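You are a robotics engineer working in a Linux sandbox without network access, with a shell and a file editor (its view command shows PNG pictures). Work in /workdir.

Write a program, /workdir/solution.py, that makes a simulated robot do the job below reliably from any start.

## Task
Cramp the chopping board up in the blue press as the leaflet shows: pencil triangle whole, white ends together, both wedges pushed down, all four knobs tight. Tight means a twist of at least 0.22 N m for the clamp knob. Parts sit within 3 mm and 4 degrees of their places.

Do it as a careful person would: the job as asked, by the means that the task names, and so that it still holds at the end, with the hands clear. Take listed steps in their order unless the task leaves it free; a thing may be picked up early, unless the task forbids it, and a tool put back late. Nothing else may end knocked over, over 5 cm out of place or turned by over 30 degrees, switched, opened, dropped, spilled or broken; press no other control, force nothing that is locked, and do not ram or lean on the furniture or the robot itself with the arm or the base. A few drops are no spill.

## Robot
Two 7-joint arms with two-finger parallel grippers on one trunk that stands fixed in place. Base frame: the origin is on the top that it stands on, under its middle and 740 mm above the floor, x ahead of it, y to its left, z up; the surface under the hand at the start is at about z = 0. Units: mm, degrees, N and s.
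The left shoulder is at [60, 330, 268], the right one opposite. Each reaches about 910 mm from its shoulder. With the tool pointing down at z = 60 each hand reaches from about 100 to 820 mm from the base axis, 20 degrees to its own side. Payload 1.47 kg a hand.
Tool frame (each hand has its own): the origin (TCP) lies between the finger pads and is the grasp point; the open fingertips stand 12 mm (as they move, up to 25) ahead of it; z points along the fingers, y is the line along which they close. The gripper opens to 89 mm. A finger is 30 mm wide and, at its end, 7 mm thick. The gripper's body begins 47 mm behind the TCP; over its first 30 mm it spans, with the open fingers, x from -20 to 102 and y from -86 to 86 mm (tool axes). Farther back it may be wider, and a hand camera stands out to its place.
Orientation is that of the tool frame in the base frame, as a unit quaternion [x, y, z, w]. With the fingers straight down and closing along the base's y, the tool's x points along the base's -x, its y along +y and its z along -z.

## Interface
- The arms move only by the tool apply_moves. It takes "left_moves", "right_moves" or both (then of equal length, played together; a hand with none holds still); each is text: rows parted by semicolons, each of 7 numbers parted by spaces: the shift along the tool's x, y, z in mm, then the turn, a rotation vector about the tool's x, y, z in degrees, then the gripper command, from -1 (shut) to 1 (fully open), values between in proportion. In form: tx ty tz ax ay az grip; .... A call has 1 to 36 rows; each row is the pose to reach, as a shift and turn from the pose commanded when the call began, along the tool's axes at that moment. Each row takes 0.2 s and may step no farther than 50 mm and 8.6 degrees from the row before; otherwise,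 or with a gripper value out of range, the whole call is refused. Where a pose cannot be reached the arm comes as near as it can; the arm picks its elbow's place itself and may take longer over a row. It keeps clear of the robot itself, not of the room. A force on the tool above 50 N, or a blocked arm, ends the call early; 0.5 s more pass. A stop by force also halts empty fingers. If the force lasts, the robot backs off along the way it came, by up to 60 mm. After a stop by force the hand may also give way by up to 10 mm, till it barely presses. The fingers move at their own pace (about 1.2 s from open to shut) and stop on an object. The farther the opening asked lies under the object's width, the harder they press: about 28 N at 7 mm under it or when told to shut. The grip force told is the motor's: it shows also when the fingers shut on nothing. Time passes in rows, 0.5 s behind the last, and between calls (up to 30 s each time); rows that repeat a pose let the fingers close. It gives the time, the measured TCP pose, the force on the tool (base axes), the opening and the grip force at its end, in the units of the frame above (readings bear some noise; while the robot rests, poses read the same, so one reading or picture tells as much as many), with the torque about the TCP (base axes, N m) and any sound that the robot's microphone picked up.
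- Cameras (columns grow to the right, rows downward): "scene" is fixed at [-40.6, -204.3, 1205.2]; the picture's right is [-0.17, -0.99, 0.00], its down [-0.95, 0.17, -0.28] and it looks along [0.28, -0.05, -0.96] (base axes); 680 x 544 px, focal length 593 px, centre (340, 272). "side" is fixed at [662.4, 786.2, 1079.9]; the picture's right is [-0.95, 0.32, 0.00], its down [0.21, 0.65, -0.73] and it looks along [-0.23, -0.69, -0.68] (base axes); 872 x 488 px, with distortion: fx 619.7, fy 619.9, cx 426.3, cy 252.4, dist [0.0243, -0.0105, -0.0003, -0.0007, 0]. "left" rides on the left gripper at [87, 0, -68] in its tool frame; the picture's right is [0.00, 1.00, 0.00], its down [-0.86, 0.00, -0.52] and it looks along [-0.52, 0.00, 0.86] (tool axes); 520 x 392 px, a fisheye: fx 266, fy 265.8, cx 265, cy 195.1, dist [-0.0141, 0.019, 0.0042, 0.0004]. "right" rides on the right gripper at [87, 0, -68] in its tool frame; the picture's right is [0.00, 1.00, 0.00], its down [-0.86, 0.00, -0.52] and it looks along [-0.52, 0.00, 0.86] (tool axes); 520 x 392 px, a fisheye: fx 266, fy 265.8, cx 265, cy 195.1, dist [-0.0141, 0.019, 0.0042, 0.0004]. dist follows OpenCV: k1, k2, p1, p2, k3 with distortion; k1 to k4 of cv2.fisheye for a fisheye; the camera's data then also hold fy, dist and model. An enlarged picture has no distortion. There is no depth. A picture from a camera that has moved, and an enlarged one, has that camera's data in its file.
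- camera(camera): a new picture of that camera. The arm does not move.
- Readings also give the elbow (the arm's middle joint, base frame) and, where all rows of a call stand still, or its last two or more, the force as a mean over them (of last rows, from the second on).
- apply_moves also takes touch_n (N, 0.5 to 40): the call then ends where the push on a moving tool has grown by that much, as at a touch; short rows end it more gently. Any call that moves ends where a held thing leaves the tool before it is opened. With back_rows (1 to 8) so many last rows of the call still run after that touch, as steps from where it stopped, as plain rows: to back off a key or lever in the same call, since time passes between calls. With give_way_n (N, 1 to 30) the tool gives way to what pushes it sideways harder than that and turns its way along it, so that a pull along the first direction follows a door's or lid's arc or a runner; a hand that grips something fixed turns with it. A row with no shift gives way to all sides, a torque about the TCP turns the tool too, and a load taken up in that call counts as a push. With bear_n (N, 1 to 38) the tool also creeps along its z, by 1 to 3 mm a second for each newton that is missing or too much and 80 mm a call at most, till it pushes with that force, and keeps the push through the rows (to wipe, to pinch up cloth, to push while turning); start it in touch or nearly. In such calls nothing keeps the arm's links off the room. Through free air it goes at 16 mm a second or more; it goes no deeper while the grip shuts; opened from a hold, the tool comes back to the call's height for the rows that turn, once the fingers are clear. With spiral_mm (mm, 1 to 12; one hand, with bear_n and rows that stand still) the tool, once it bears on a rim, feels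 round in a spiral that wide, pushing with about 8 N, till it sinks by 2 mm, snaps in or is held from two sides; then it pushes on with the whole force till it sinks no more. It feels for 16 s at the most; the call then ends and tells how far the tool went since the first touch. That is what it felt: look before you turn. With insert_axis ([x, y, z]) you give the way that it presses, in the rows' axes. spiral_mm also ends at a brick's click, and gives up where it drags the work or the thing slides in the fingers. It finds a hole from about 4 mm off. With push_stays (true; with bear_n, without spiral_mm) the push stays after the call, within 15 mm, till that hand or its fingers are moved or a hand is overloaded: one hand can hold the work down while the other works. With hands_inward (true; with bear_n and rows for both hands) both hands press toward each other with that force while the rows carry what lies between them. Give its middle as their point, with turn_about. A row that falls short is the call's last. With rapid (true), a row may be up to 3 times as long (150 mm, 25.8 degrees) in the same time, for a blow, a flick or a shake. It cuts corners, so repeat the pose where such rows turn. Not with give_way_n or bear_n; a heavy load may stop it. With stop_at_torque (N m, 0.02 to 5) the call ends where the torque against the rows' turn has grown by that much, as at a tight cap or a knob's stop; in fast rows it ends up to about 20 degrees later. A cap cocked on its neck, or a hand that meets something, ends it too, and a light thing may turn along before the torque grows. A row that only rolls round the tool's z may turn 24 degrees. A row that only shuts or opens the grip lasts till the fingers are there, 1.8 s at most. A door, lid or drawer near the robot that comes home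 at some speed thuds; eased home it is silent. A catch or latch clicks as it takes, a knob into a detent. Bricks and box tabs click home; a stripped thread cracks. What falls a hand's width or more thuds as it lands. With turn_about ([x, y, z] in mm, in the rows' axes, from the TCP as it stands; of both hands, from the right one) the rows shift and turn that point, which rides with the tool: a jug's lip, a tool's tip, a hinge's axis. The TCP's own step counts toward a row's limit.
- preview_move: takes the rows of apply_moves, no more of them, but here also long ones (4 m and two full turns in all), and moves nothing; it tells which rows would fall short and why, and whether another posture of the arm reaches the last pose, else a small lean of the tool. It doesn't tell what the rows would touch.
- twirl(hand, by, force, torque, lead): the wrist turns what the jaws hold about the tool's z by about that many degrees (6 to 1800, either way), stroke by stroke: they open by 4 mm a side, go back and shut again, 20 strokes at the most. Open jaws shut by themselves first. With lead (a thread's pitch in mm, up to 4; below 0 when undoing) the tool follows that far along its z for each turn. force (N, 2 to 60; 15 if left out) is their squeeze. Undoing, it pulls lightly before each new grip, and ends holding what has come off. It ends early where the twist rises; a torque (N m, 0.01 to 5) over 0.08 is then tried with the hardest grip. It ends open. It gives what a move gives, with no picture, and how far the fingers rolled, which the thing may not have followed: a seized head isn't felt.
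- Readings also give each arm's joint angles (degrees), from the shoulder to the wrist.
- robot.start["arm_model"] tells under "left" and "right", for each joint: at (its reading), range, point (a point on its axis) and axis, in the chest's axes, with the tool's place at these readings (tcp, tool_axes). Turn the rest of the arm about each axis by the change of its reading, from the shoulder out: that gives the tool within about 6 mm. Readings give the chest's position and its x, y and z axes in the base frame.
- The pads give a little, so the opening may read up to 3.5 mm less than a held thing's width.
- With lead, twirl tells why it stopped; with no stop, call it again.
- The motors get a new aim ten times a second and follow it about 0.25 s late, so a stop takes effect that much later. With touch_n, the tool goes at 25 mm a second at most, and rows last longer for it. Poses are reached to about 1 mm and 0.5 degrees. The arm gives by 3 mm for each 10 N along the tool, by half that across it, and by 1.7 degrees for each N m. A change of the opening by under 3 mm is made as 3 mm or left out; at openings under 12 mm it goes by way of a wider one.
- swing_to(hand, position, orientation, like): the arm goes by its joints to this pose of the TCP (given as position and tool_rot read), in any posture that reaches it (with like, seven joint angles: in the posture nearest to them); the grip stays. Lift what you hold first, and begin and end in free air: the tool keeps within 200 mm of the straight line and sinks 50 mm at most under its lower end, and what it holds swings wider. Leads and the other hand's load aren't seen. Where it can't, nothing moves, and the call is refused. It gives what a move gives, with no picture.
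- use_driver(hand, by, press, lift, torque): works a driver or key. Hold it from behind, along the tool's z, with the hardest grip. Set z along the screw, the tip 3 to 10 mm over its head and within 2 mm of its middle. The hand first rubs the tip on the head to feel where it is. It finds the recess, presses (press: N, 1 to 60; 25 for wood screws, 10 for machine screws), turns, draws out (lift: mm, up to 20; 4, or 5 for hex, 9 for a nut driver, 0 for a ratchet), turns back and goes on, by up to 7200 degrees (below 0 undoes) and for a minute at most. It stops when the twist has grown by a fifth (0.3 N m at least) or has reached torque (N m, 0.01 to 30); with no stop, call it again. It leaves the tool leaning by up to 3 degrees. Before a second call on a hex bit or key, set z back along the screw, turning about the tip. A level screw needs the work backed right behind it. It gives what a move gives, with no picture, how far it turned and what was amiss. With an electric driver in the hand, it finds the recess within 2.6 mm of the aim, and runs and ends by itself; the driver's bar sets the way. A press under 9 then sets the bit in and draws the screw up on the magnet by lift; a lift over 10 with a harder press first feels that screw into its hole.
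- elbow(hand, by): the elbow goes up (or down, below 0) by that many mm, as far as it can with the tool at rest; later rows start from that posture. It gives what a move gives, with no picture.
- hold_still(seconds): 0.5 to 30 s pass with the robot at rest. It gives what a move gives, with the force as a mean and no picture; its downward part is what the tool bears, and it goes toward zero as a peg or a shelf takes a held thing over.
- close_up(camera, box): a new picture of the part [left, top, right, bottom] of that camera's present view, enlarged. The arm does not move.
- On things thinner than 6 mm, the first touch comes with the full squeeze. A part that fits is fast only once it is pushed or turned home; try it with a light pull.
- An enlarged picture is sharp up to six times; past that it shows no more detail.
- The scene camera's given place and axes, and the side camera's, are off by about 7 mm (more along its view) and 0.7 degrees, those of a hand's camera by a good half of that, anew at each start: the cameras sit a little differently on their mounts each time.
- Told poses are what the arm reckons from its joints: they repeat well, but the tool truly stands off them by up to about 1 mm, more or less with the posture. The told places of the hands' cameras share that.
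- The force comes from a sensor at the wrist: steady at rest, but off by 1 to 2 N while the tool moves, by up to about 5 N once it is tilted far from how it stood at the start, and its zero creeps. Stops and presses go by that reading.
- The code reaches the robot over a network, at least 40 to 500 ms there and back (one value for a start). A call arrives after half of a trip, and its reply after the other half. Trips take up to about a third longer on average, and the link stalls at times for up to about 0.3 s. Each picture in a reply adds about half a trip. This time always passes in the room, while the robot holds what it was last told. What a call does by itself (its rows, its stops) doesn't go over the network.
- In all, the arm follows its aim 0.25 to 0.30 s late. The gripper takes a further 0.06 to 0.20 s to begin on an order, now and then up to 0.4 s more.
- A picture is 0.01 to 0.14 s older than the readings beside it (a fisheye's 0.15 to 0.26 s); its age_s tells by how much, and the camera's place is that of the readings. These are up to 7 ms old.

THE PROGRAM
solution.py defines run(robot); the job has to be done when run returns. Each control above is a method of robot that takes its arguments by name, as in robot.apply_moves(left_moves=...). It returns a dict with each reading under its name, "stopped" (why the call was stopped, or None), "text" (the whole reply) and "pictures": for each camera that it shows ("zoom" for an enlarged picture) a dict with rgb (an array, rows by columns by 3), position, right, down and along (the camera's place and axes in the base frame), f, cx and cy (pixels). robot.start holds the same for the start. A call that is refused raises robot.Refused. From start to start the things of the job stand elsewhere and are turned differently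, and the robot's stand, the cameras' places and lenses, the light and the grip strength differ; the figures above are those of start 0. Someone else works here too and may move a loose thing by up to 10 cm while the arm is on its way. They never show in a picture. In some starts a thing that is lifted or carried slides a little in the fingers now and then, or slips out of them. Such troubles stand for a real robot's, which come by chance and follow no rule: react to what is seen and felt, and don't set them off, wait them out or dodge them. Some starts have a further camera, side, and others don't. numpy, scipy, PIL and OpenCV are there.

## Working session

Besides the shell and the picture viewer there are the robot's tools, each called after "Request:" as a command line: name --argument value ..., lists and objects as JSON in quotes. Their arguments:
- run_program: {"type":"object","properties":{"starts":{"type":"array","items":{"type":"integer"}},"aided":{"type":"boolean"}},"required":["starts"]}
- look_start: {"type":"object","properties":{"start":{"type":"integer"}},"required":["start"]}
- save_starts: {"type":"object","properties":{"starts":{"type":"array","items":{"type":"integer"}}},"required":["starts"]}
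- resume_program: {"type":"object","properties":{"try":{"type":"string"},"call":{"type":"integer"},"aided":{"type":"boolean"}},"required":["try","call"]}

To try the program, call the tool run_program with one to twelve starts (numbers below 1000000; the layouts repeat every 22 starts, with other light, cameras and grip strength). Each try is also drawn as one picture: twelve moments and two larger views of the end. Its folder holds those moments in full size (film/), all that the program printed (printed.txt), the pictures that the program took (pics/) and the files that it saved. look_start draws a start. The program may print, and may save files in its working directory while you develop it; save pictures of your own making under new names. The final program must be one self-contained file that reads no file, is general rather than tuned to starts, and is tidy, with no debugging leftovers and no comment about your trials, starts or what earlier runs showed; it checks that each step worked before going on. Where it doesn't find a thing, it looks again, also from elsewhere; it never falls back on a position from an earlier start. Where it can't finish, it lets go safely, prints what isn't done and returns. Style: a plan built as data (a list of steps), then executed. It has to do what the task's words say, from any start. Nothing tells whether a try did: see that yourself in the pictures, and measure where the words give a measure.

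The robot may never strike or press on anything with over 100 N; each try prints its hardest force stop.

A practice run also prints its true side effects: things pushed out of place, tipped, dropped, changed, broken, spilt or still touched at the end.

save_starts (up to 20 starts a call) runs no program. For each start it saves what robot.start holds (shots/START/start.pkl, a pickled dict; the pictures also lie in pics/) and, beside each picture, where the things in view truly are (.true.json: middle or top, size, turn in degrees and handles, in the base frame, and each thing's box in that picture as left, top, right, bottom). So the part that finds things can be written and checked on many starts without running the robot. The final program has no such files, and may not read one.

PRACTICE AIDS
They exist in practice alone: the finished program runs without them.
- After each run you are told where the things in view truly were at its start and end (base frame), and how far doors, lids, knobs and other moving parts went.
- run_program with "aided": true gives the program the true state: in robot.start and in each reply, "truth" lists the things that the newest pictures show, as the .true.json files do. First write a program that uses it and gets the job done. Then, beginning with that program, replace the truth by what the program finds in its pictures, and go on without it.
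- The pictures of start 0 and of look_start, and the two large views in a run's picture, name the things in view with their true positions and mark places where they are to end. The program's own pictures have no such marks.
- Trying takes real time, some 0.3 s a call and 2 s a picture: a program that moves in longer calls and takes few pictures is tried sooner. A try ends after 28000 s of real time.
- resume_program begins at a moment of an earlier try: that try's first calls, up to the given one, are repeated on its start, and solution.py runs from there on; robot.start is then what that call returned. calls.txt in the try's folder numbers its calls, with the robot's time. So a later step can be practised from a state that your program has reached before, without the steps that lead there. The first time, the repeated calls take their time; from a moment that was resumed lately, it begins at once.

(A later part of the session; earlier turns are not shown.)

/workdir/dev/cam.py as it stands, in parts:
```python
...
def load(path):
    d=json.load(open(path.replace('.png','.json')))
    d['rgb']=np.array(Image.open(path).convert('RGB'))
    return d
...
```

View /workdir/v/a.png

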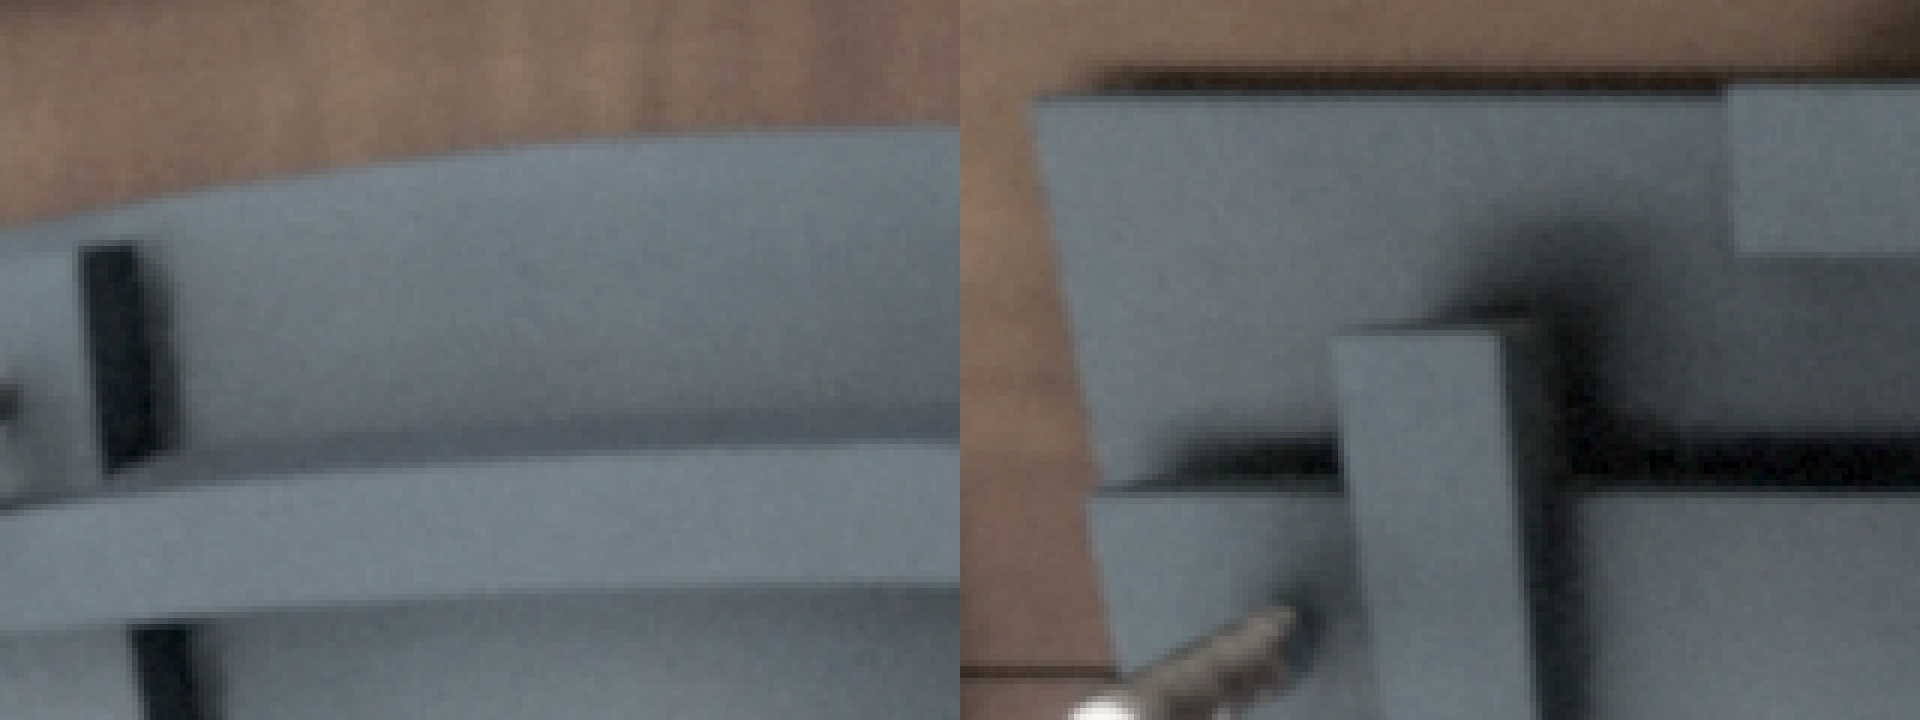

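View /workdir/v/b.png

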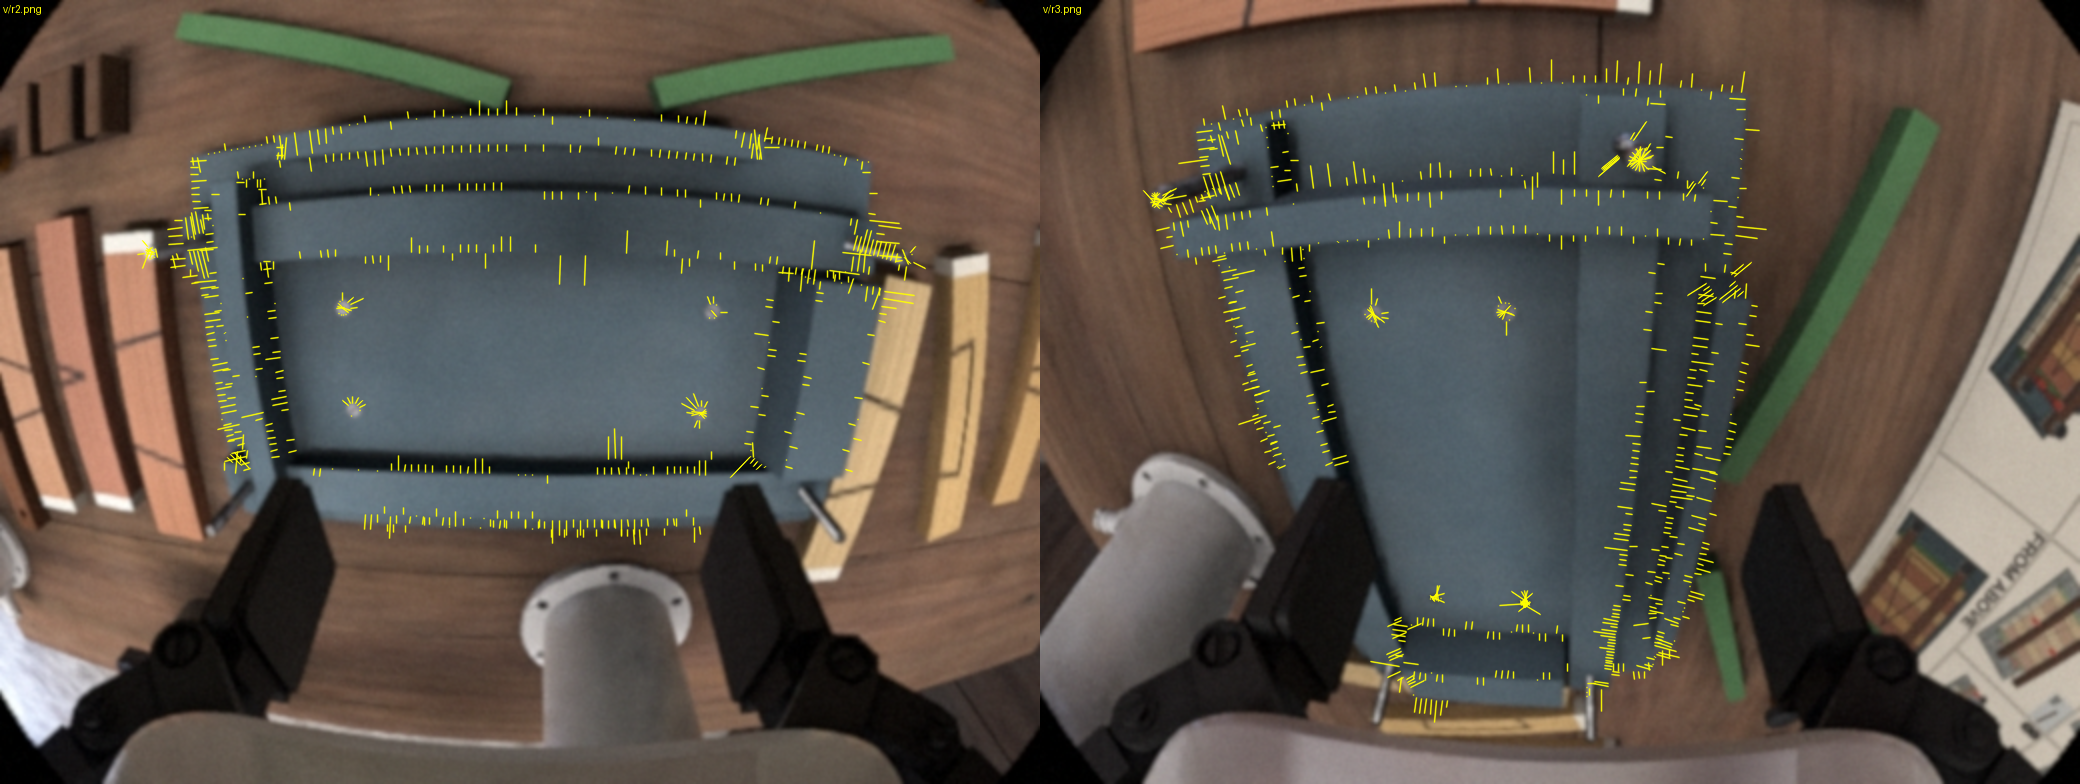

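```bash
cd /workdir && ls && cat dev/x_base.py && cat dev/cam.py && ls runs
```

```text
dev
mont.py
pics
runs
shots
solution.py
start0
truth.json
v
import numpy as np, pickle, time
import cv2
from scipy.spatial.transform import Rotation as Rot

def down(yaw, pitch=0.0):
    return (Rot.from_euler('z', yaw, degrees=True).as_matrix() @ np.diag([1., -1., -1.])
            @ Rot.from_euler('y', pitch, degrees=True).as_matrix())

def gripcmd(w):
    return float(np.clip(w / 89.0 * 2 - 1, -1, 1))

LOG = []
class Arm:
    def __init__(self, robot, side):
        self.robot, self.side = robot, side
        self.take(robot.start)
        self.p, self.R = self.mp.copy(), self.mR.copy()
        self.w = 89.0 if self.width > 80 else 0.0
        az = np.degrees(np.arctan2(self.p[1] - (330 if side == 'left' else -330), self.p[0] - 60))
        y = np.degrees(np.arctan2(self.R[1, 0], self.R[0, 0]))
        j7 = self.q[6] * (1 if side == 'left' else -1)
        self.yaw = y + 360 * round((az + j7 - y) / 360)
        self.pitch = 0.0
    def take(self, r):
        s = self.side
        self.r = r
        self.mp = np.array(r[s + '_position'], float)
        self.mR = Rot.from_quat(r[s + '_tool_rot']).as_matrix()
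        self.f = np.array(r[s + '_force']); self.m = np.array(r[s + '_moment'])
        self.width = r[s + '_gripper_width']; self.q = np.array(r[s + '_joint angles'])
    def show(self, tag=''):
        e = Rot.from_matrix(self.mR @ self.R.T).as_rotvec(degrees=True)
        print(f"{tag} t={self.r['time']} {self.side} p={self.mp} err={np.round(self.mp-self.p,1)} rot={np.round(e,2)} f={self.f} m={self.m} w={self.width} gf={self.r[self.side+'_grasp_force']} q={self.q} stop={self.r['stopped']} pics={list(self.r.get('pictures',{}))}")
    def send(self, poses, **kw):
        rows = []
        for p, R, w in poses:
            t = self.R.T @ (p - self.p); a = Rot.from_matrix(self.R.T @ R).as_rotvec(degrees=True)
            rows.append(' '.join('%.3f' % v for v in [*t, *a, gripcmd(w)]))
        r = self.robot.apply_moves(**{self.side + '_moves': '; '.join(rows)}, **kw)
        self.take(r)
        self.p, self.R, self.w = poses[-1]
        return r
    def go(self, p=None, yaw=None, pitch=None, w=None, step=45.0, hold=0, tag='', **kw):
        p = self.p if p is None else np.array(p, float)
        yaw = self.yaw if yaw is None else yaw
        pitch = self.pitch if pitch is None else pitch
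        w = self.w if w is None else w
        n = int(max(1, np.ceil(np.linalg.norm(p - self.p) / step), np.ceil(np.hypot(yaw - self.yaw, pitch - self.pitch) / 8.0)))
        poses = [(self.p + (p - self.p) * k / n, down(self.yaw + (yaw - self.yaw) * k / n, self.pitch + (pitch - self.pitch) * k / n), w) for k in range(1, n + 1)]
        poses += [poses[-1]] * hold
        size = 20 if abs(yaw - self.yaw) > 160 else 36
        for i in range(0, len(poses), size):
            r = self.send(poses[i:i + size], **kw)
            if r['stopped']: break
        self.yaw, self.pitch = yaw, pitch
        self.show(tag)
        if r['stopped'] or kw:
            print('   ', [l for l in r['text'].split('\n') if not l.startswith(('left_', 'right_', 'chest', 'time'))])
        if r['stopped'] or 'bear_n' in kw:
            self.p = self.mp.copy()
        return r
    def pic(self, box=None, cam=None):
        cam = cam or self.side
        r = self.robot.close_up(camera=cam, box=box) if box else self.robot.camera(camera=cam)
        return r['pictures']['zoom' if box else cam]

def project(d, P):
    q = (np.asarray(P, float) - d['position']) @ np.array([d['right'], d['down'], d['along']]).T
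    if d.get('model') == 'fisheye':
        r = np.hypot(q[..., 0], q[..., 1]) + 1e-9; t = np.arctan2(r, q[..., 2]); t2 = t * t; k = d['dist']
        xy = q[..., :2] * (t * (1 + t2 * (k[0] + t2 * (k[1] + t2 * (k[2] + t2 * k[3])))) / r)[..., None]
    else:
        xy = q[..., :2] / q[..., 2:]
    return xy * d['f'] + [d['cx'], d['cy']]
def zoom_at(A, P, half, cam=None):
    cam = cam or A.side
    d = dict(A.robot.start['pictures'][cam])
    if cam == A.side:
        d.update(position=A.mp + A.mR @ [87, 0, -68], right=A.mR @ [0, 1, 0], down=A.mR @ [-.856, 0, -.517], along=A.mR @ [-.517, 0, .856])
    u, v = project(d, P); h = half * d['f'] / np.linalg.norm(np.array(P) - d['position'])
    return A.pic([float(u - h), float(v - h), float(u + h), float(v + h)], cam)
import numpy as np, json, cv2
from PIL import Image
def load(path):
    d=json.load(open(path.replace('.png','.json')))
    d['rgb']=np.array(Image.open(path).convert('RGB'))
    return d
class Cam:
    def __init__(s,d):
        s.d=d; s.rgb=d['rgb']; s.p=np.array(d['position'],float)
        R=np.array([d['right'],d['down'],d['along']],float).T
        u,_,vt=np.linalg.svd(R); s.R=u@vt
        s.f=np.array([d['f'],d.get('fy',d['f'])]); s.c=np.array([d['cx'],d['cy']])
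        s.model=d.get('model'); s.k=d.get('dist')
    def proj(s,P):
        q=(np.asarray(P,float)-s.p)@s.R
        if s.model=='fisheye':
            r=np.hypot(q[...,0],q[...,1])+1e-9; t=np.arctan2(r,q[...,2]); t2=t*t;k=s.k
            td=t*(1+t2*(k[0]+t2*(k[1]+t2*(k[2]+t2*k[3]))))
            xy=q[...,:2]*(td/r)[...,None]
        else:
            xy=q[...,:2]/q[...,2:]
            if s.model=='radial':
                k=s.k;x,y=xy[...,0],xy[...,1];r2=x*x+y*y;g=1+r2*(k[0]+r2*(k[1]+r2*k[4]))
                xy=np.stack([x*g+2*k[2]*x*y+k[3]*(r2+2*x*x),y*g+k[2]*(r2+2*y*y)+2*k[3]*x*y],-1)
        return xy*s.f+s.c
    def ray(s,uv):
        xy=(np.asarray(uv,float)-s.c)/s.f
        if s.model=='fisheye':
            td=np.linalg.norm(xy,axis=-1)+1e-9;t=td.copy();k=s.k
            for _ in range(8):
                t2=t*t;t=td/(1+t2*(k[0]+t2*(k[1]+t2*(k[2]+t2*k[3]))))
            q=np.concatenate([xy*(np.sin(t)/td)[...,None],np.cos(t)[...,None]],-1)
        else:
            q=np.concatenate([xy,np.ones(xy.shape[:-1]+(1,))],-1)
        q=q@s.R.T
        return q/np.linalg.norm(q,axis=-1,keepdims=True)
    def hit(s,uv,z):
        r=s.ray(uv);return s.p+r*((z-s.p[2])/r[...,2:])
def tri(obs):
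    A=np.zeros((3,3));b=np.zeros(3)
    for c,uv in obs:
        r=c.ray(np.array(uv,float));M=np.eye(3)-np.outer(r,r);A+=M;b+=M@c.p
    P=np.linalg.solve(A,b)
    return P,[float(np.round(np.linalg.norm(c.proj(P)-uv),1)) for c,uv in obs]
002_start0
003_start16
004_start0
005_start0
006_start0
007_start0
007_start11
007_start12
007_start15
007_start16
007_start3
007_start4
007_start7
```

```bash
cd /workdir && cat dev/fitpress.py && cat dev/fp2.py && cat dev/e4.py && cat mont.py && python3 -c "
import json
t=json.load(open('truth.json'))
print(json.dumps(t['0'])[:3000])"
```

```text
import sys;sys.path.insert(0,'dev')
from cam import *
from scipy.spatial.transform import Rotation as Rot
from scipy.optimize import least_squares
from scipy import ndimage as ndi
np.set_printoptions(precision=2,suppress=True,linewidth=160)
GAM=1;OFF=.5
FACES=[(0,2,3,1),(4,5,7,6),(0,1,5,4),(2,6,7,3),(0,4,6,2),(1,3,7,5)]
EDGES={}
for fi,f in enumerate(FACES):
    for k in range(4): EDGES.setdefault(tuple(sorted((f[k],f[(k+1)%4]))),[]).append(fi)
def box(x0,x1,y0,y1,z0,z1,x0b=None):
    V=np.array([[x,y,z] for z in(z0,z1) for y in(y0,y1) for x in(x0,x1)],float)
    if x0b is not None: V[0,0]=V[2,0]=x0b
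    return V
def planes(V):
    n=np.array([np.cross(V[f[2]]-V[f[0]],V[f[3]]-V[f[1]]) for f in FACES]);n/=np.linalg.norm(n,axis=1,keepdims=True)
    return n,np.array([n[i]@V[f[0]] for i,f in enumerate(FACES)])
def hidden(P,c,V,eps=0.3):
    n,d=planes(V);a=P@n.T-d+eps;b=(c-P)@n.T
    with np.errstate(divide='ignore',invalid='ignore'): t=-a/b
    lo=np.where(b<0,t,-np.inf).max(1);hi=np.where(b>0,t,np.inf).min(1)
    return (np.maximum(lo,0)<np.minimum(hi,1))
D0=dict(pu0=-195,pu1=195,pv0=-120,pv1=126,pz=10,ru0=-190,ru1=190,rv0=60,rv1=90,rz=24,fu0=-158,fu1=-142,fv=105,fz=40,ku0=-120,ku1=120,kv0=112,kv1=125,kz=38,bu0=142,bu0b=138,bu1=186,bv=55,bz=47,su=173,sv=75,sz=75,sr=4,cu=100,cv=30,cr=4)
def solids(d):
    g=d.get
    return [box(g('pu0'),g('pu1'),g('pv0'),g('pv1'),0,g('pz')),box(g('ru0'),g('ru1'),g('rv0'),g('rv1'),g('pz'),g('rz')),box(g('ru0'),g('ru1'),-g('rv1'),-g('rv0'),g('pz'),g('rz')),
      box(g('fu0'),g('fu1'),-g('fv'),g('fv'),g('pz'),g('fz')),box(g('ku0'),g('ku1'),g('kv0'),g('kv1'),g('pz'),g('kz')),box(g('bu0'),g('bu1'),-g('bv'),g('bv'),g('pz'),g('bz'),g('bu0b'))]
def points(d,c,step=4):
    """all sample points (fixed count), tangent, visible mask"""
    S=solids(d);S0=solids(D0);P=[];T=[];vis=[]
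    for V,V0 in zip(S,S0):
        n,dd=planes(V);front=n@c-dd
        for (a,b),(f1,f2) in EDGES.items():
            m=max(2,int(np.linalg.norm(V0[a]-V0[b])/step));t=(np.arange(m)+.5)/m
            P.append(V[a]+t[:,None]*(V[b]-V[a]));T.append(np.tile((V[b]-V[a])/np.linalg.norm(V[b]-V[a]),(m,1)))
            vis.append(np.full(m,(max(front[f1],front[f2])>15) and not(0<front[f1]<15) and not (0<front[f2]<15) and not (V[a][2]==0 and V[b][2]==0)))
    for su in(-1,1):
        for sv in(-1,1):
            o=np.array([su*d['su'],sv*d['sv'],0]);v=(c-o)[:2];v/=np.linalg.norm(v);nn=np.array([-v[1],v[0],0])
            for s in(-1,1):
                for z in np.linspace(.1,.9,12):
                    P.append([o+s*d['sr']*nn+[0,0,d['rz']+z*(d['sz']-d['rz'])]]);T.append([[0,0,1]]);vis.append([True])
            for a in np.arange(16)*np.pi/8:
                e=np.array([np.cos(a),np.sin(a),0]);t=[-e[1],e[0],0]
                P.append([o+d['sr']*e+[0,0,d['sz']]]);T.append([t]);vis.append([True])
                P.append([np.array([su*d['cu'],sv*d['cv'],d['pz']])+d['cr']*e]);T.append([t]);vis.append([True])
    P=np.concatenate(P);T=np.concatenate(T);vis=np.concatenate(vis)
    return P,T,vis,S
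def frame(x):
    return Rot.from_euler('z',x[2]-90,degrees=True).as_matrix(),np.array([x[0],x[1],x[3]])
def corrected(d,h):
    c=Cam(d);c.p=c.p+c.R@h[:3];c.R=c.R@Rot.from_rotvec(h[3:],degrees=True).as_matrix();return c
def main(files,x0,free,out,ranges=(6,4,3,2,2)):
    ds=[load(f) for f in files];N=len(ds)
    G=[ndi.gaussian_filter((d["rgb"].astype(np.float32)/100)**GAM,(0.5,0.5,0)) for d in ds]
    x=np.r_[x0,np.zeros(6),[D0[k] for k in free],np.zeros(6*N)]
    def un(x): 
        d=dict(D0);d.update(zip(free,x[10:10+len(free)]));return x[:4],x[4:10],d,x[10+len(free):].reshape(N,6)
    for rg in ranges:
        pose,h,d,e=un(x);R,o=frame(pose);obs=[]
        for i in range(N):
            c=corrected(ds[i],h+e[i]);cl=(c.p-o)@R;P,T,vis,S=points(d,cl)
            for V in S: vis&=~hidden(P,cl,V)
            uv=c.proj(P@R.T+o);t=c.proj((P+T*.3)@R.T+o)-uv;t/=np.linalg.norm(t,axis=1,keepdims=True)+1e-9;n=t[:,::-1]*[1,-1]
            H,W=G[i].shape[:2];vis&=(uv[:,0]>8)&(uv[:,0]<W-8)&(uv[:,1]>8)&(uv[:,1]<H-8)&(((P@R.T+o)-c.p)@c.R[:,2]>0)
            if c.model=='fisheye': vis&=~((uv[:,1]>235)&(np.abs(uv[:,0]-265)>85))&(uv[:,1]<350)
            idx=np.where(vis)[0];sc=max(1,(c.f[0]/266)**.7);s=np.arange(-rg*sc-1,rg*sc+1.01,.25)
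            Q=uv[idx,None]+s[None,:,None]*n[idx,None]
            pr=sum(cv2.remap(G[i],(Q+k*t[idx,None]).astype(np.float32)-OFF,None,cv2.INTER_CUBIC) for k in(-1,0,1))/3
            g=np.linalg.norm(pr[:,4:]-pr[:,:-4],axis=2);sm=s[2:-2];k=g.argmax(1);ok=(k>0)&(k<len(sm)-1)&(g.max(1)>.03)
            obs.append((idx[ok],uv[idx[ok]]+sm[k[ok],None]*n[idx[ok]],n[idx[ok]],sc))
        cls=[(corrected(ds[i],h+e[i]).p-o)@R for i in range(N)]
        def res(x,part=None):
            pose,h,d,e=un(x);R,o=frame(pose);r=[]
            for i in range(N):
                c=corrected(ds[i],h+e[i]);key=(i,tuple(d.values()))
                if key not in cache: cache[key]=points(d,cls[i])[0]
                P=cache[key];idx,q,n,sc=obs[i]
                r.append(((c.proj(P[idx]@R.T+o)-q)*n).sum(1)/sc)
            return np.concatenate(r+[(e/[.03,.03,.03,.006,.006,.006]).ravel()*.1,(x[10:10+len(free)]-[D0[k] for k in free])*.05,h*.05])
        for it in range(3):
            cache={};r=res(x);J=np.array([(res(x+.01*np.eye(len(x))[k])-r)/.01 for k in range(len(x))]).T
            m=sum(len(o_[0]) for o_ in obs);dx=np.zeros(len(x))
            for _ in range(8):
                rr=r+J@dx;w=np.ones(len(r));w[:m]=1/(1+(rr[:m]/(rg/6))**2)
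                dx=-np.linalg.solve(J.T@(J*w[:,None]),J.T@(w*r))
            x=x+dx;break
        pose,h,d,e=un(x);print(rg,'med',np.median(np.abs(res(x)[:m])),pose,h)
    print({k:round(float(v),2) for k,v in d.items()});print(np.abs(e).mean(0))
    R,o=frame(pose);ims=[];cache={};rr=res(x);k0=0
    for i in range(N):
        idx,q,n,sc=obs[i];r_=rr[k0:k0+len(idx)];k0+=len(idx);im=cv2.resize(ds[i]['rgb'],None,fx=2,fy=2)
        for a,b,v in zip(q,n,r_):
            if abs(v)<1: cv2.line(im,tuple(np.int32(a*2)),tuple(np.int32(a*2-b*v*30)),(255,255,0),1,cv2.LINE_AA)
        Image.fromarray(im).save(f'v/r{i}.png')
    for i in range(N):
        c=corrected(ds[i],h+e[i]);cl=(c.p-o)@R;P,T,vis,S=points(d,cl)
        for V in S: vis&=~hidden(P,cl,V)
        z=2 if c.model else 1.5
        im=cv2.resize(np.uint8(255*(ds[i]['rgb']/255)**.7),None,fx=z,fy=z,interpolation=cv2.INTER_CUBIC)
        for u in c.proj(P[vis]@R.T+o)*z-.5:
            if np.abs(u).max()<3000: cv2.circle(im,(int(u[0]*8),int(u[1]*8)),6,(255,255,0),-1,cv2.LINE_AA,3)
        Image.fromarray(im).save(f'v/{out}{i}.png')
if __name__=='__main__':
    main([f'runs/004_start0/pics/{n}_right.png' for n in ['005','007','009','011','014','016','019','023','025']],[264.5,-269.5,0,0],[k for k in D0 if k not in('pz',)],'p')
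import sys;sys.path.insert(0,'dev')
import fitpress as F
F.D0.update(pu0=-195,pu1=195,pv0=-110,pv1=125,pz=12,ru0=-190,ru1=190,rv0=60,rv1=90,rz=30,fu0=-158,fu1=-142,fv=105,fz=46,ku0=-120,ku1=110,kv0=111,kv1=125,kz=44,bu0=142.5,bu0b=136.5,bu1=186,bv=56,bz=48,su=172,sv=75,sz=82,sr=3.6,cu=100,cv=30,cr=4.2)
import glob
files=sorted(glob.glob('runs/007_start0/pics/*right.png'))[2:]
for F.GAM in (1,):
    F.main(files,[264.9,-271,0,0],[k for k in F.D0 if k not in('pz','cu')],'p',ranges=(6,4,3,2,1.5,1.5))
def cam_at(A,c,yaw,pitch):
    A.go(np.array(c)-down(yaw,pitch)@[87,0,-68],yaw,pitch,hold=3)
    return A.pic()
def run(robot):
    L, R = Arm(robot, 'left'), Arm(robot, 'right')
    L.go([380,200,330])
    R.go([330,-620,330],-90)
    for y in(-730,-480,-230): cam_at(R,[400,y,430],0,25)
    for p,yaw,pitch in [([280,-270,200],0,10),([320,-170,150],90,0),([320,-370,150],-90,0)]:
        R.go(p,yaw,pitch,hold=3);R.pic()
    R.go([300,-620,300],-60,0)
    L.go([380,200,330],-90)
    for y in(260,20): cam_at(L,[400,y,430],0,25)
    for p,yaw,pitch in [([250,-200,170],0,0),([270,-280,150],-90,0),([310,-200,170],-180,0)]:
        L.go(p,yaw,pitch,hold=3);L.pic()
    print('\n'*3000)
import sys
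from PIL import Image, ImageDraw
def mont(files,out,cols=2,scale=1.0,labels=None):
    ims=[Image.open(f).convert('RGB') for f in files]
    ims=[i.resize((int(i.width*scale),int(i.height*scale)),Image.LANCZOS) for i in ims]
    w=max(i.width for i in ims);h=max(i.height for i in ims)
    rows=(len(ims)+cols-1)//cols
    M=Image.new('RGB',(w*cols,h*rows))
    d=ImageDraw.Draw(M)
    for k,i in enumerate(ims):
        M.paste(i,((k%cols)*w,(k//cols)*h))
        d.text(((k%cols)*w+3,(k//cols)*h+3),labels[k] if labels else files[k][-40:],fill=(255,255,0))
    M.save(out)
if __name__=='__main__':
    mont(sys.argv[4:],sys.argv[1],int(sys.argv[2]),float(sys.argv[3]))
[{"name": "marked stave", "centre": [238.0, -575.0, 10.0], "size": [34.0, 220.0, 20.0], "yaw": 104.0, "tilt": 0, "foot_top_z": [0.0, 20.0], "box": [-35, -29, 54, 99]}, {"name": "marked stave", "centre": [241.0, -19.0, 10.0], "size": [44.0, 220.0, 20.0], "yaw": 86.0, "tilt": 0, "foot_top_z": [0.0, 20.0], "box": [245, -98, 293, 35]}, {"name": "marked stave", "centre": [214.0, -490.0, 10.0], "size": [38.0, 220.0, 20.0], "yaw": -94.0, "tilt": 0, "foot_top_z": [0.0, 20.0], "box": [-32, -79, 89, 87]}, {"name": "marked stave", "centre": [247.0, 131.0, 10.0], "size": [46.0, 220.0, 20.0], "yaw": -90.0, "tilt": 0, "foot_top_z": [0.0, 20.0], "box": [320, -93, 422, 55]}, {"name": "marked stave", "centre": [265.0, -664.0, 10.0], "size": [36.0, 220.0, 20.0], "yaw": 93.0, "tilt": 0, "foot_top_z": [0.0, 20.0], "box": [-37, 19, 17, 111]}, {"name": "marked stave", "centre": [259.0, 49.0, 10.0], "size": [42.0, 220.0, 20.0], "yaw": -91.0, "tilt": 0, "foot_top_z": [0.0, 20.0], "box": [284, -89, 353, 51]}, {"name": "green packing strip", "centre": [437.0, -165.0, 9.0], "size": [16.0, 200.0, 18.0], "yaw": -19.0, "tilt": 0, "foot_top_z":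 [0.0, 18.0], "box": [115, 64, 237, 123]}, {"name": "clamping bar", "centre": [297.0, 191.0, 11.0], "size": [380.0, 28.0, 22.0], "yaw": -2.0, "tilt": 0, "foot_top_z": [0.0, 22.0], "box": [329, -109, 483, 136]}, {"name": "red wedge", "centre": [589.0, 13.0, 30.0], "size": [18.0, 30.0, 60.0], "yaw": 21.0, "tilt": 0, "foot_top_z": [0.0, 60.0], "box": [275, 167, 296, 195]}, {"name": "green packing strip", "centre": [441.0, -428.0, 9.0], "size": [16.0, 200.0, 18.0], "yaw": 19.0, "tilt": 0, "foot_top_z": [0.0, 18.0], "box": [28, 83, 95, 138]}, {"name": "clamping bar", "centre": [485.0, -821.0, 11.0], "size": [380.0, 28.0, 22.0], "yaw": -174.0, "tilt": 0, "foot_top_z": [0.0, 22.0], "box": [-44, 93, 14, 211]}, {"name": "red wedge", "centre": [327.0, 264.0, 30.0], "size": [18.0, 30.0, 60.0], "yaw": -160.0, "tilt": 0, "foot_top_z": [0.0, 60.0], "box": [419, 23, 461, 53]}, {"name": "clamp knob", "centre": [425.0, -747.0, 15.0], "size": [35.0, 35.0, 30.0], "yaw": 9.0, "tilt": 0, "foot_top_z": [0.0, 30.0], "box": [-33, 117, -16, 137]}, {"name": "clamp knob", "centre": [531.0, -565.0, 15.0], "size": [35.0, 35.0, 30.0], "yaw": 93.0, "tilt": 0, "foot_top_z": [0.0, 30.0], "box": [19, 151, 35, 169]}, {"name": "clamp knob", "centre": [556.0, -679.0, 15.0], "size": [35.0, 35.0, 30.0], "yaw": -150.0, "tilt": 0, "foot_top_z": [0.0, 30.0], "box": [-2, 164, 12, 180]}, {"name": "clamp knob", "centre": [426.0, 126.0, 15.0], "size": [35.0, 35.0, 30.0], "yaw": -119.0, "tilt": 0, "foot_top_z": [0.0, 30.0], "box": [344, 73, 371, 98]}]
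```

View /workdir/start0/pics/000_scene.png

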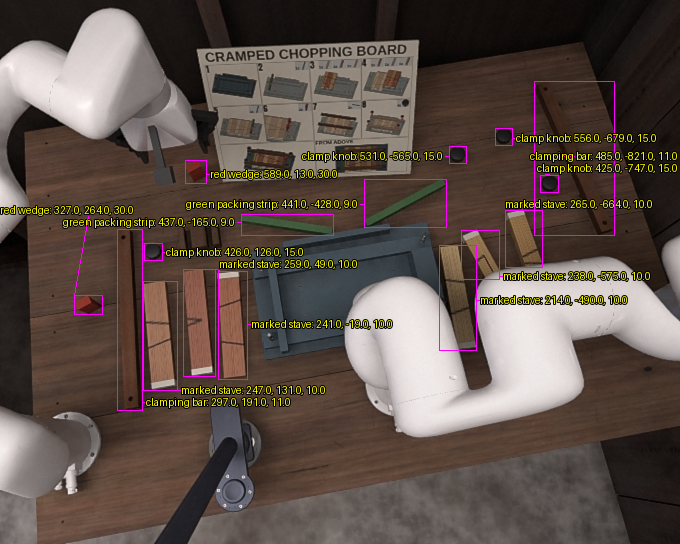

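View /workdir/start0/pics/000_side.png

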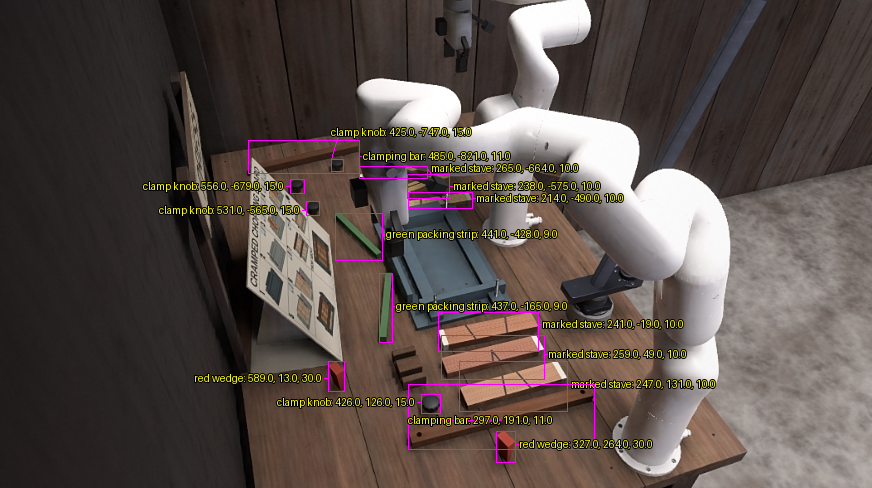

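```bash
cd /workdir && ls runs/007_start12/pics runs/006_start0/pics | head -120 | tr '\n' ' '; python3 mont.py v/m.png 3 1.0 $(ls runs/007_start12/pics/*.png | grep -v 000_ | head -12); cat runs/007_start12/pics/$(ls runs/007_start12/pics | grep json | sed -n 6p); python3 -c "
import pickle
s=pickle.load(open('shots/0/start.pkl','rb'))
print(s.keys()); print(s['arm_model'])
print({k:v for k,v in s['pictures']['right'].items() if k!='rgb'})"
```

```text
runs/006_start0/pics: 000_left.json 000_left.png 000_right.json 000_right.png 000_scene.json 000_scene.png 000_side.json 000_side.png 004_left.json 004_left.png 005_zoom.json 005_zoom.png 006_zoom.json 006_zoom.png 007_zoom.json 007_zoom.png 008_zoom.json 008_zoom.png 064_right.json 064_right.png 065_zoom.json 065_zoom.png 068_right.json 068_right.png 069_zoom.json 069_zoom.png 071_right.json 071_right.png 072_zoom.json 072_zoom.png 075_right.json 075_right.png 076_zoom.json 076_zoom.png 080_zoom.json 080_zoom.png 082_zoom.json 082_zoom.png 085_zoom.json 085_zoom.png 087_zoom.json 087_zoom.png  runs/007_start12/pics: 000_left.json 000_left.png 000_right.json 000_right.png 000_scene.json 000_scene.png 000_side.json 000_side.png 005_right.json 005_right.png 008_right.json 008_right.png 010_right.json 010_right.png 012_right.json 012_right.png 015_right.json 015_right.png 019_right.json 019_right.png 024_left.json 024_left.png 027_left.json 027_left.png 029_left.json 029_left.png 032_left.json 032_left.png 034_left.json 034_left.png {"position": [399.2, -479.2, 429.2], "right": [-0.0013, -1.0, -0.0001], "down": [-0.9943, 0.0013, 0.1068], "along": [-0.1068, 0.0002, -0.9943], "f": 266.0, "cx": 265.0, "cy": 195.1, "fy": 265.8, "dist": [-0.0141, 0.019, 0.0042, 0.0004], "model": "fisheye", "age_s": 0.226}dict_keys(['stopped', 'text',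 'time', 'left_position', 'left_tool_rot', 'left_force', 'left_moment', 'left_gripper_width', 'left_grasp_force', 'left_joint angles', 'left_elbow', 'right_position', 'right_tool_rot', 'right_force', 'right_moment', 'right_gripper_width', 'right_grasp_force', 'right_joint angles', 'right_elbow', 'chest position', 'chest axes', 'pictures', 'arm_model'])
{'left': {'at': [31.66, 11.76, 10.73, 80.82, -2.1, 87.67, -137.81], 'range': [[-175.0, 175.0], [-116.0, 118.0], [-175.0, 175.0], [-3.0, 181.0], [-175.0, 175.0], [-95.0, 178.0], [-175.0, 175.0]], 'point': [[60.0, 330.0, 0.0], [60.0, 330.0, 0.0], [110.8, 298.6, 286.9], [148.7, 263.8, 276.4], [406.3, 33.7, 339.5], [406.3, 33.7, 339.5], [462.4, -17.4, 242.4]], 'axis': [[0.0, 0.0, -1.0], [0.5249, 0.8512, 0.0], [-0.1735, 0.107, -0.979], [0.6708, 0.7406, -0.0379], [-0.7395, 0.6719, 0.0416], [0.6724, 0.7402, -0.0013], [0.0016, 0.0003, 1.0]], 'slides': [False, False, False, False, False, False, False], 'tcp': [462.2, -17.5, 92.6], 'tool_axes': [[-1.0, 0.0011, 0.0016], [0.0011, 1.0, -0.0003], [-0.0016, -0.0003, -1.0]]}, 'right': {'at': [-87.79, -15.24, -0.91, 120.43, -0.25, 74.81, 91.41], 'range': [[-175.0, 175.0], [-116.0, 118.0], [-175.0, 175.0], [-3.0, 181.0], [-175.0, 175.0], [-95.0, 178.0], [-175.0, 175.0]], 'point': [[60.0, -330.0, 0.0], [60.0, -330.0, 0.0], [57.0, -253.0, 282.7], [58.2, -303.7, 296.5], [66.4, -654.4, 281.5], [66.4, -654.4, 281.5], [68.2, -730.4, 184.5]], 'axis': [[0.0, 0.0, 1.0], [0.9993, 0.0385, 0.0], [-0.0101, 0.2627, 0.9648], [0.9997, 0.0232, 0.0042], [0.0235, -0.9648, -0.2621], [0.9997, 0.0244, -0.0001], [-0.0001, 0.0001, -1.0]], 'slides': [False, False, False, False, False, False, False], 'tcp': [68.2, -730.4, 34.7], 'tool_axes': [[-1.0, 0.0002, 0.0001], [0.0002, 1.0, 0.0001], [-0.0001, 0.0001, -1.0]]}}
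{'position': array([ -18.5, -731.2,  370.6]), 'right': array([-0.001 ,  1.    , -0.0015]), 'down': array([0.8556, 0.0015, 0.5176]), 'along': array([ 5.176e-01, -8.000e-04, -8.556e-01]), 'f': 266.0, 'cx': 265.0, 'cy': 195.1, 'fy': 265.8, 'dist': array([-0.0141,  0.019 ,  0.0042,  0.0004]), 'model': 'fisheye', 'age_s': 0.243}
```

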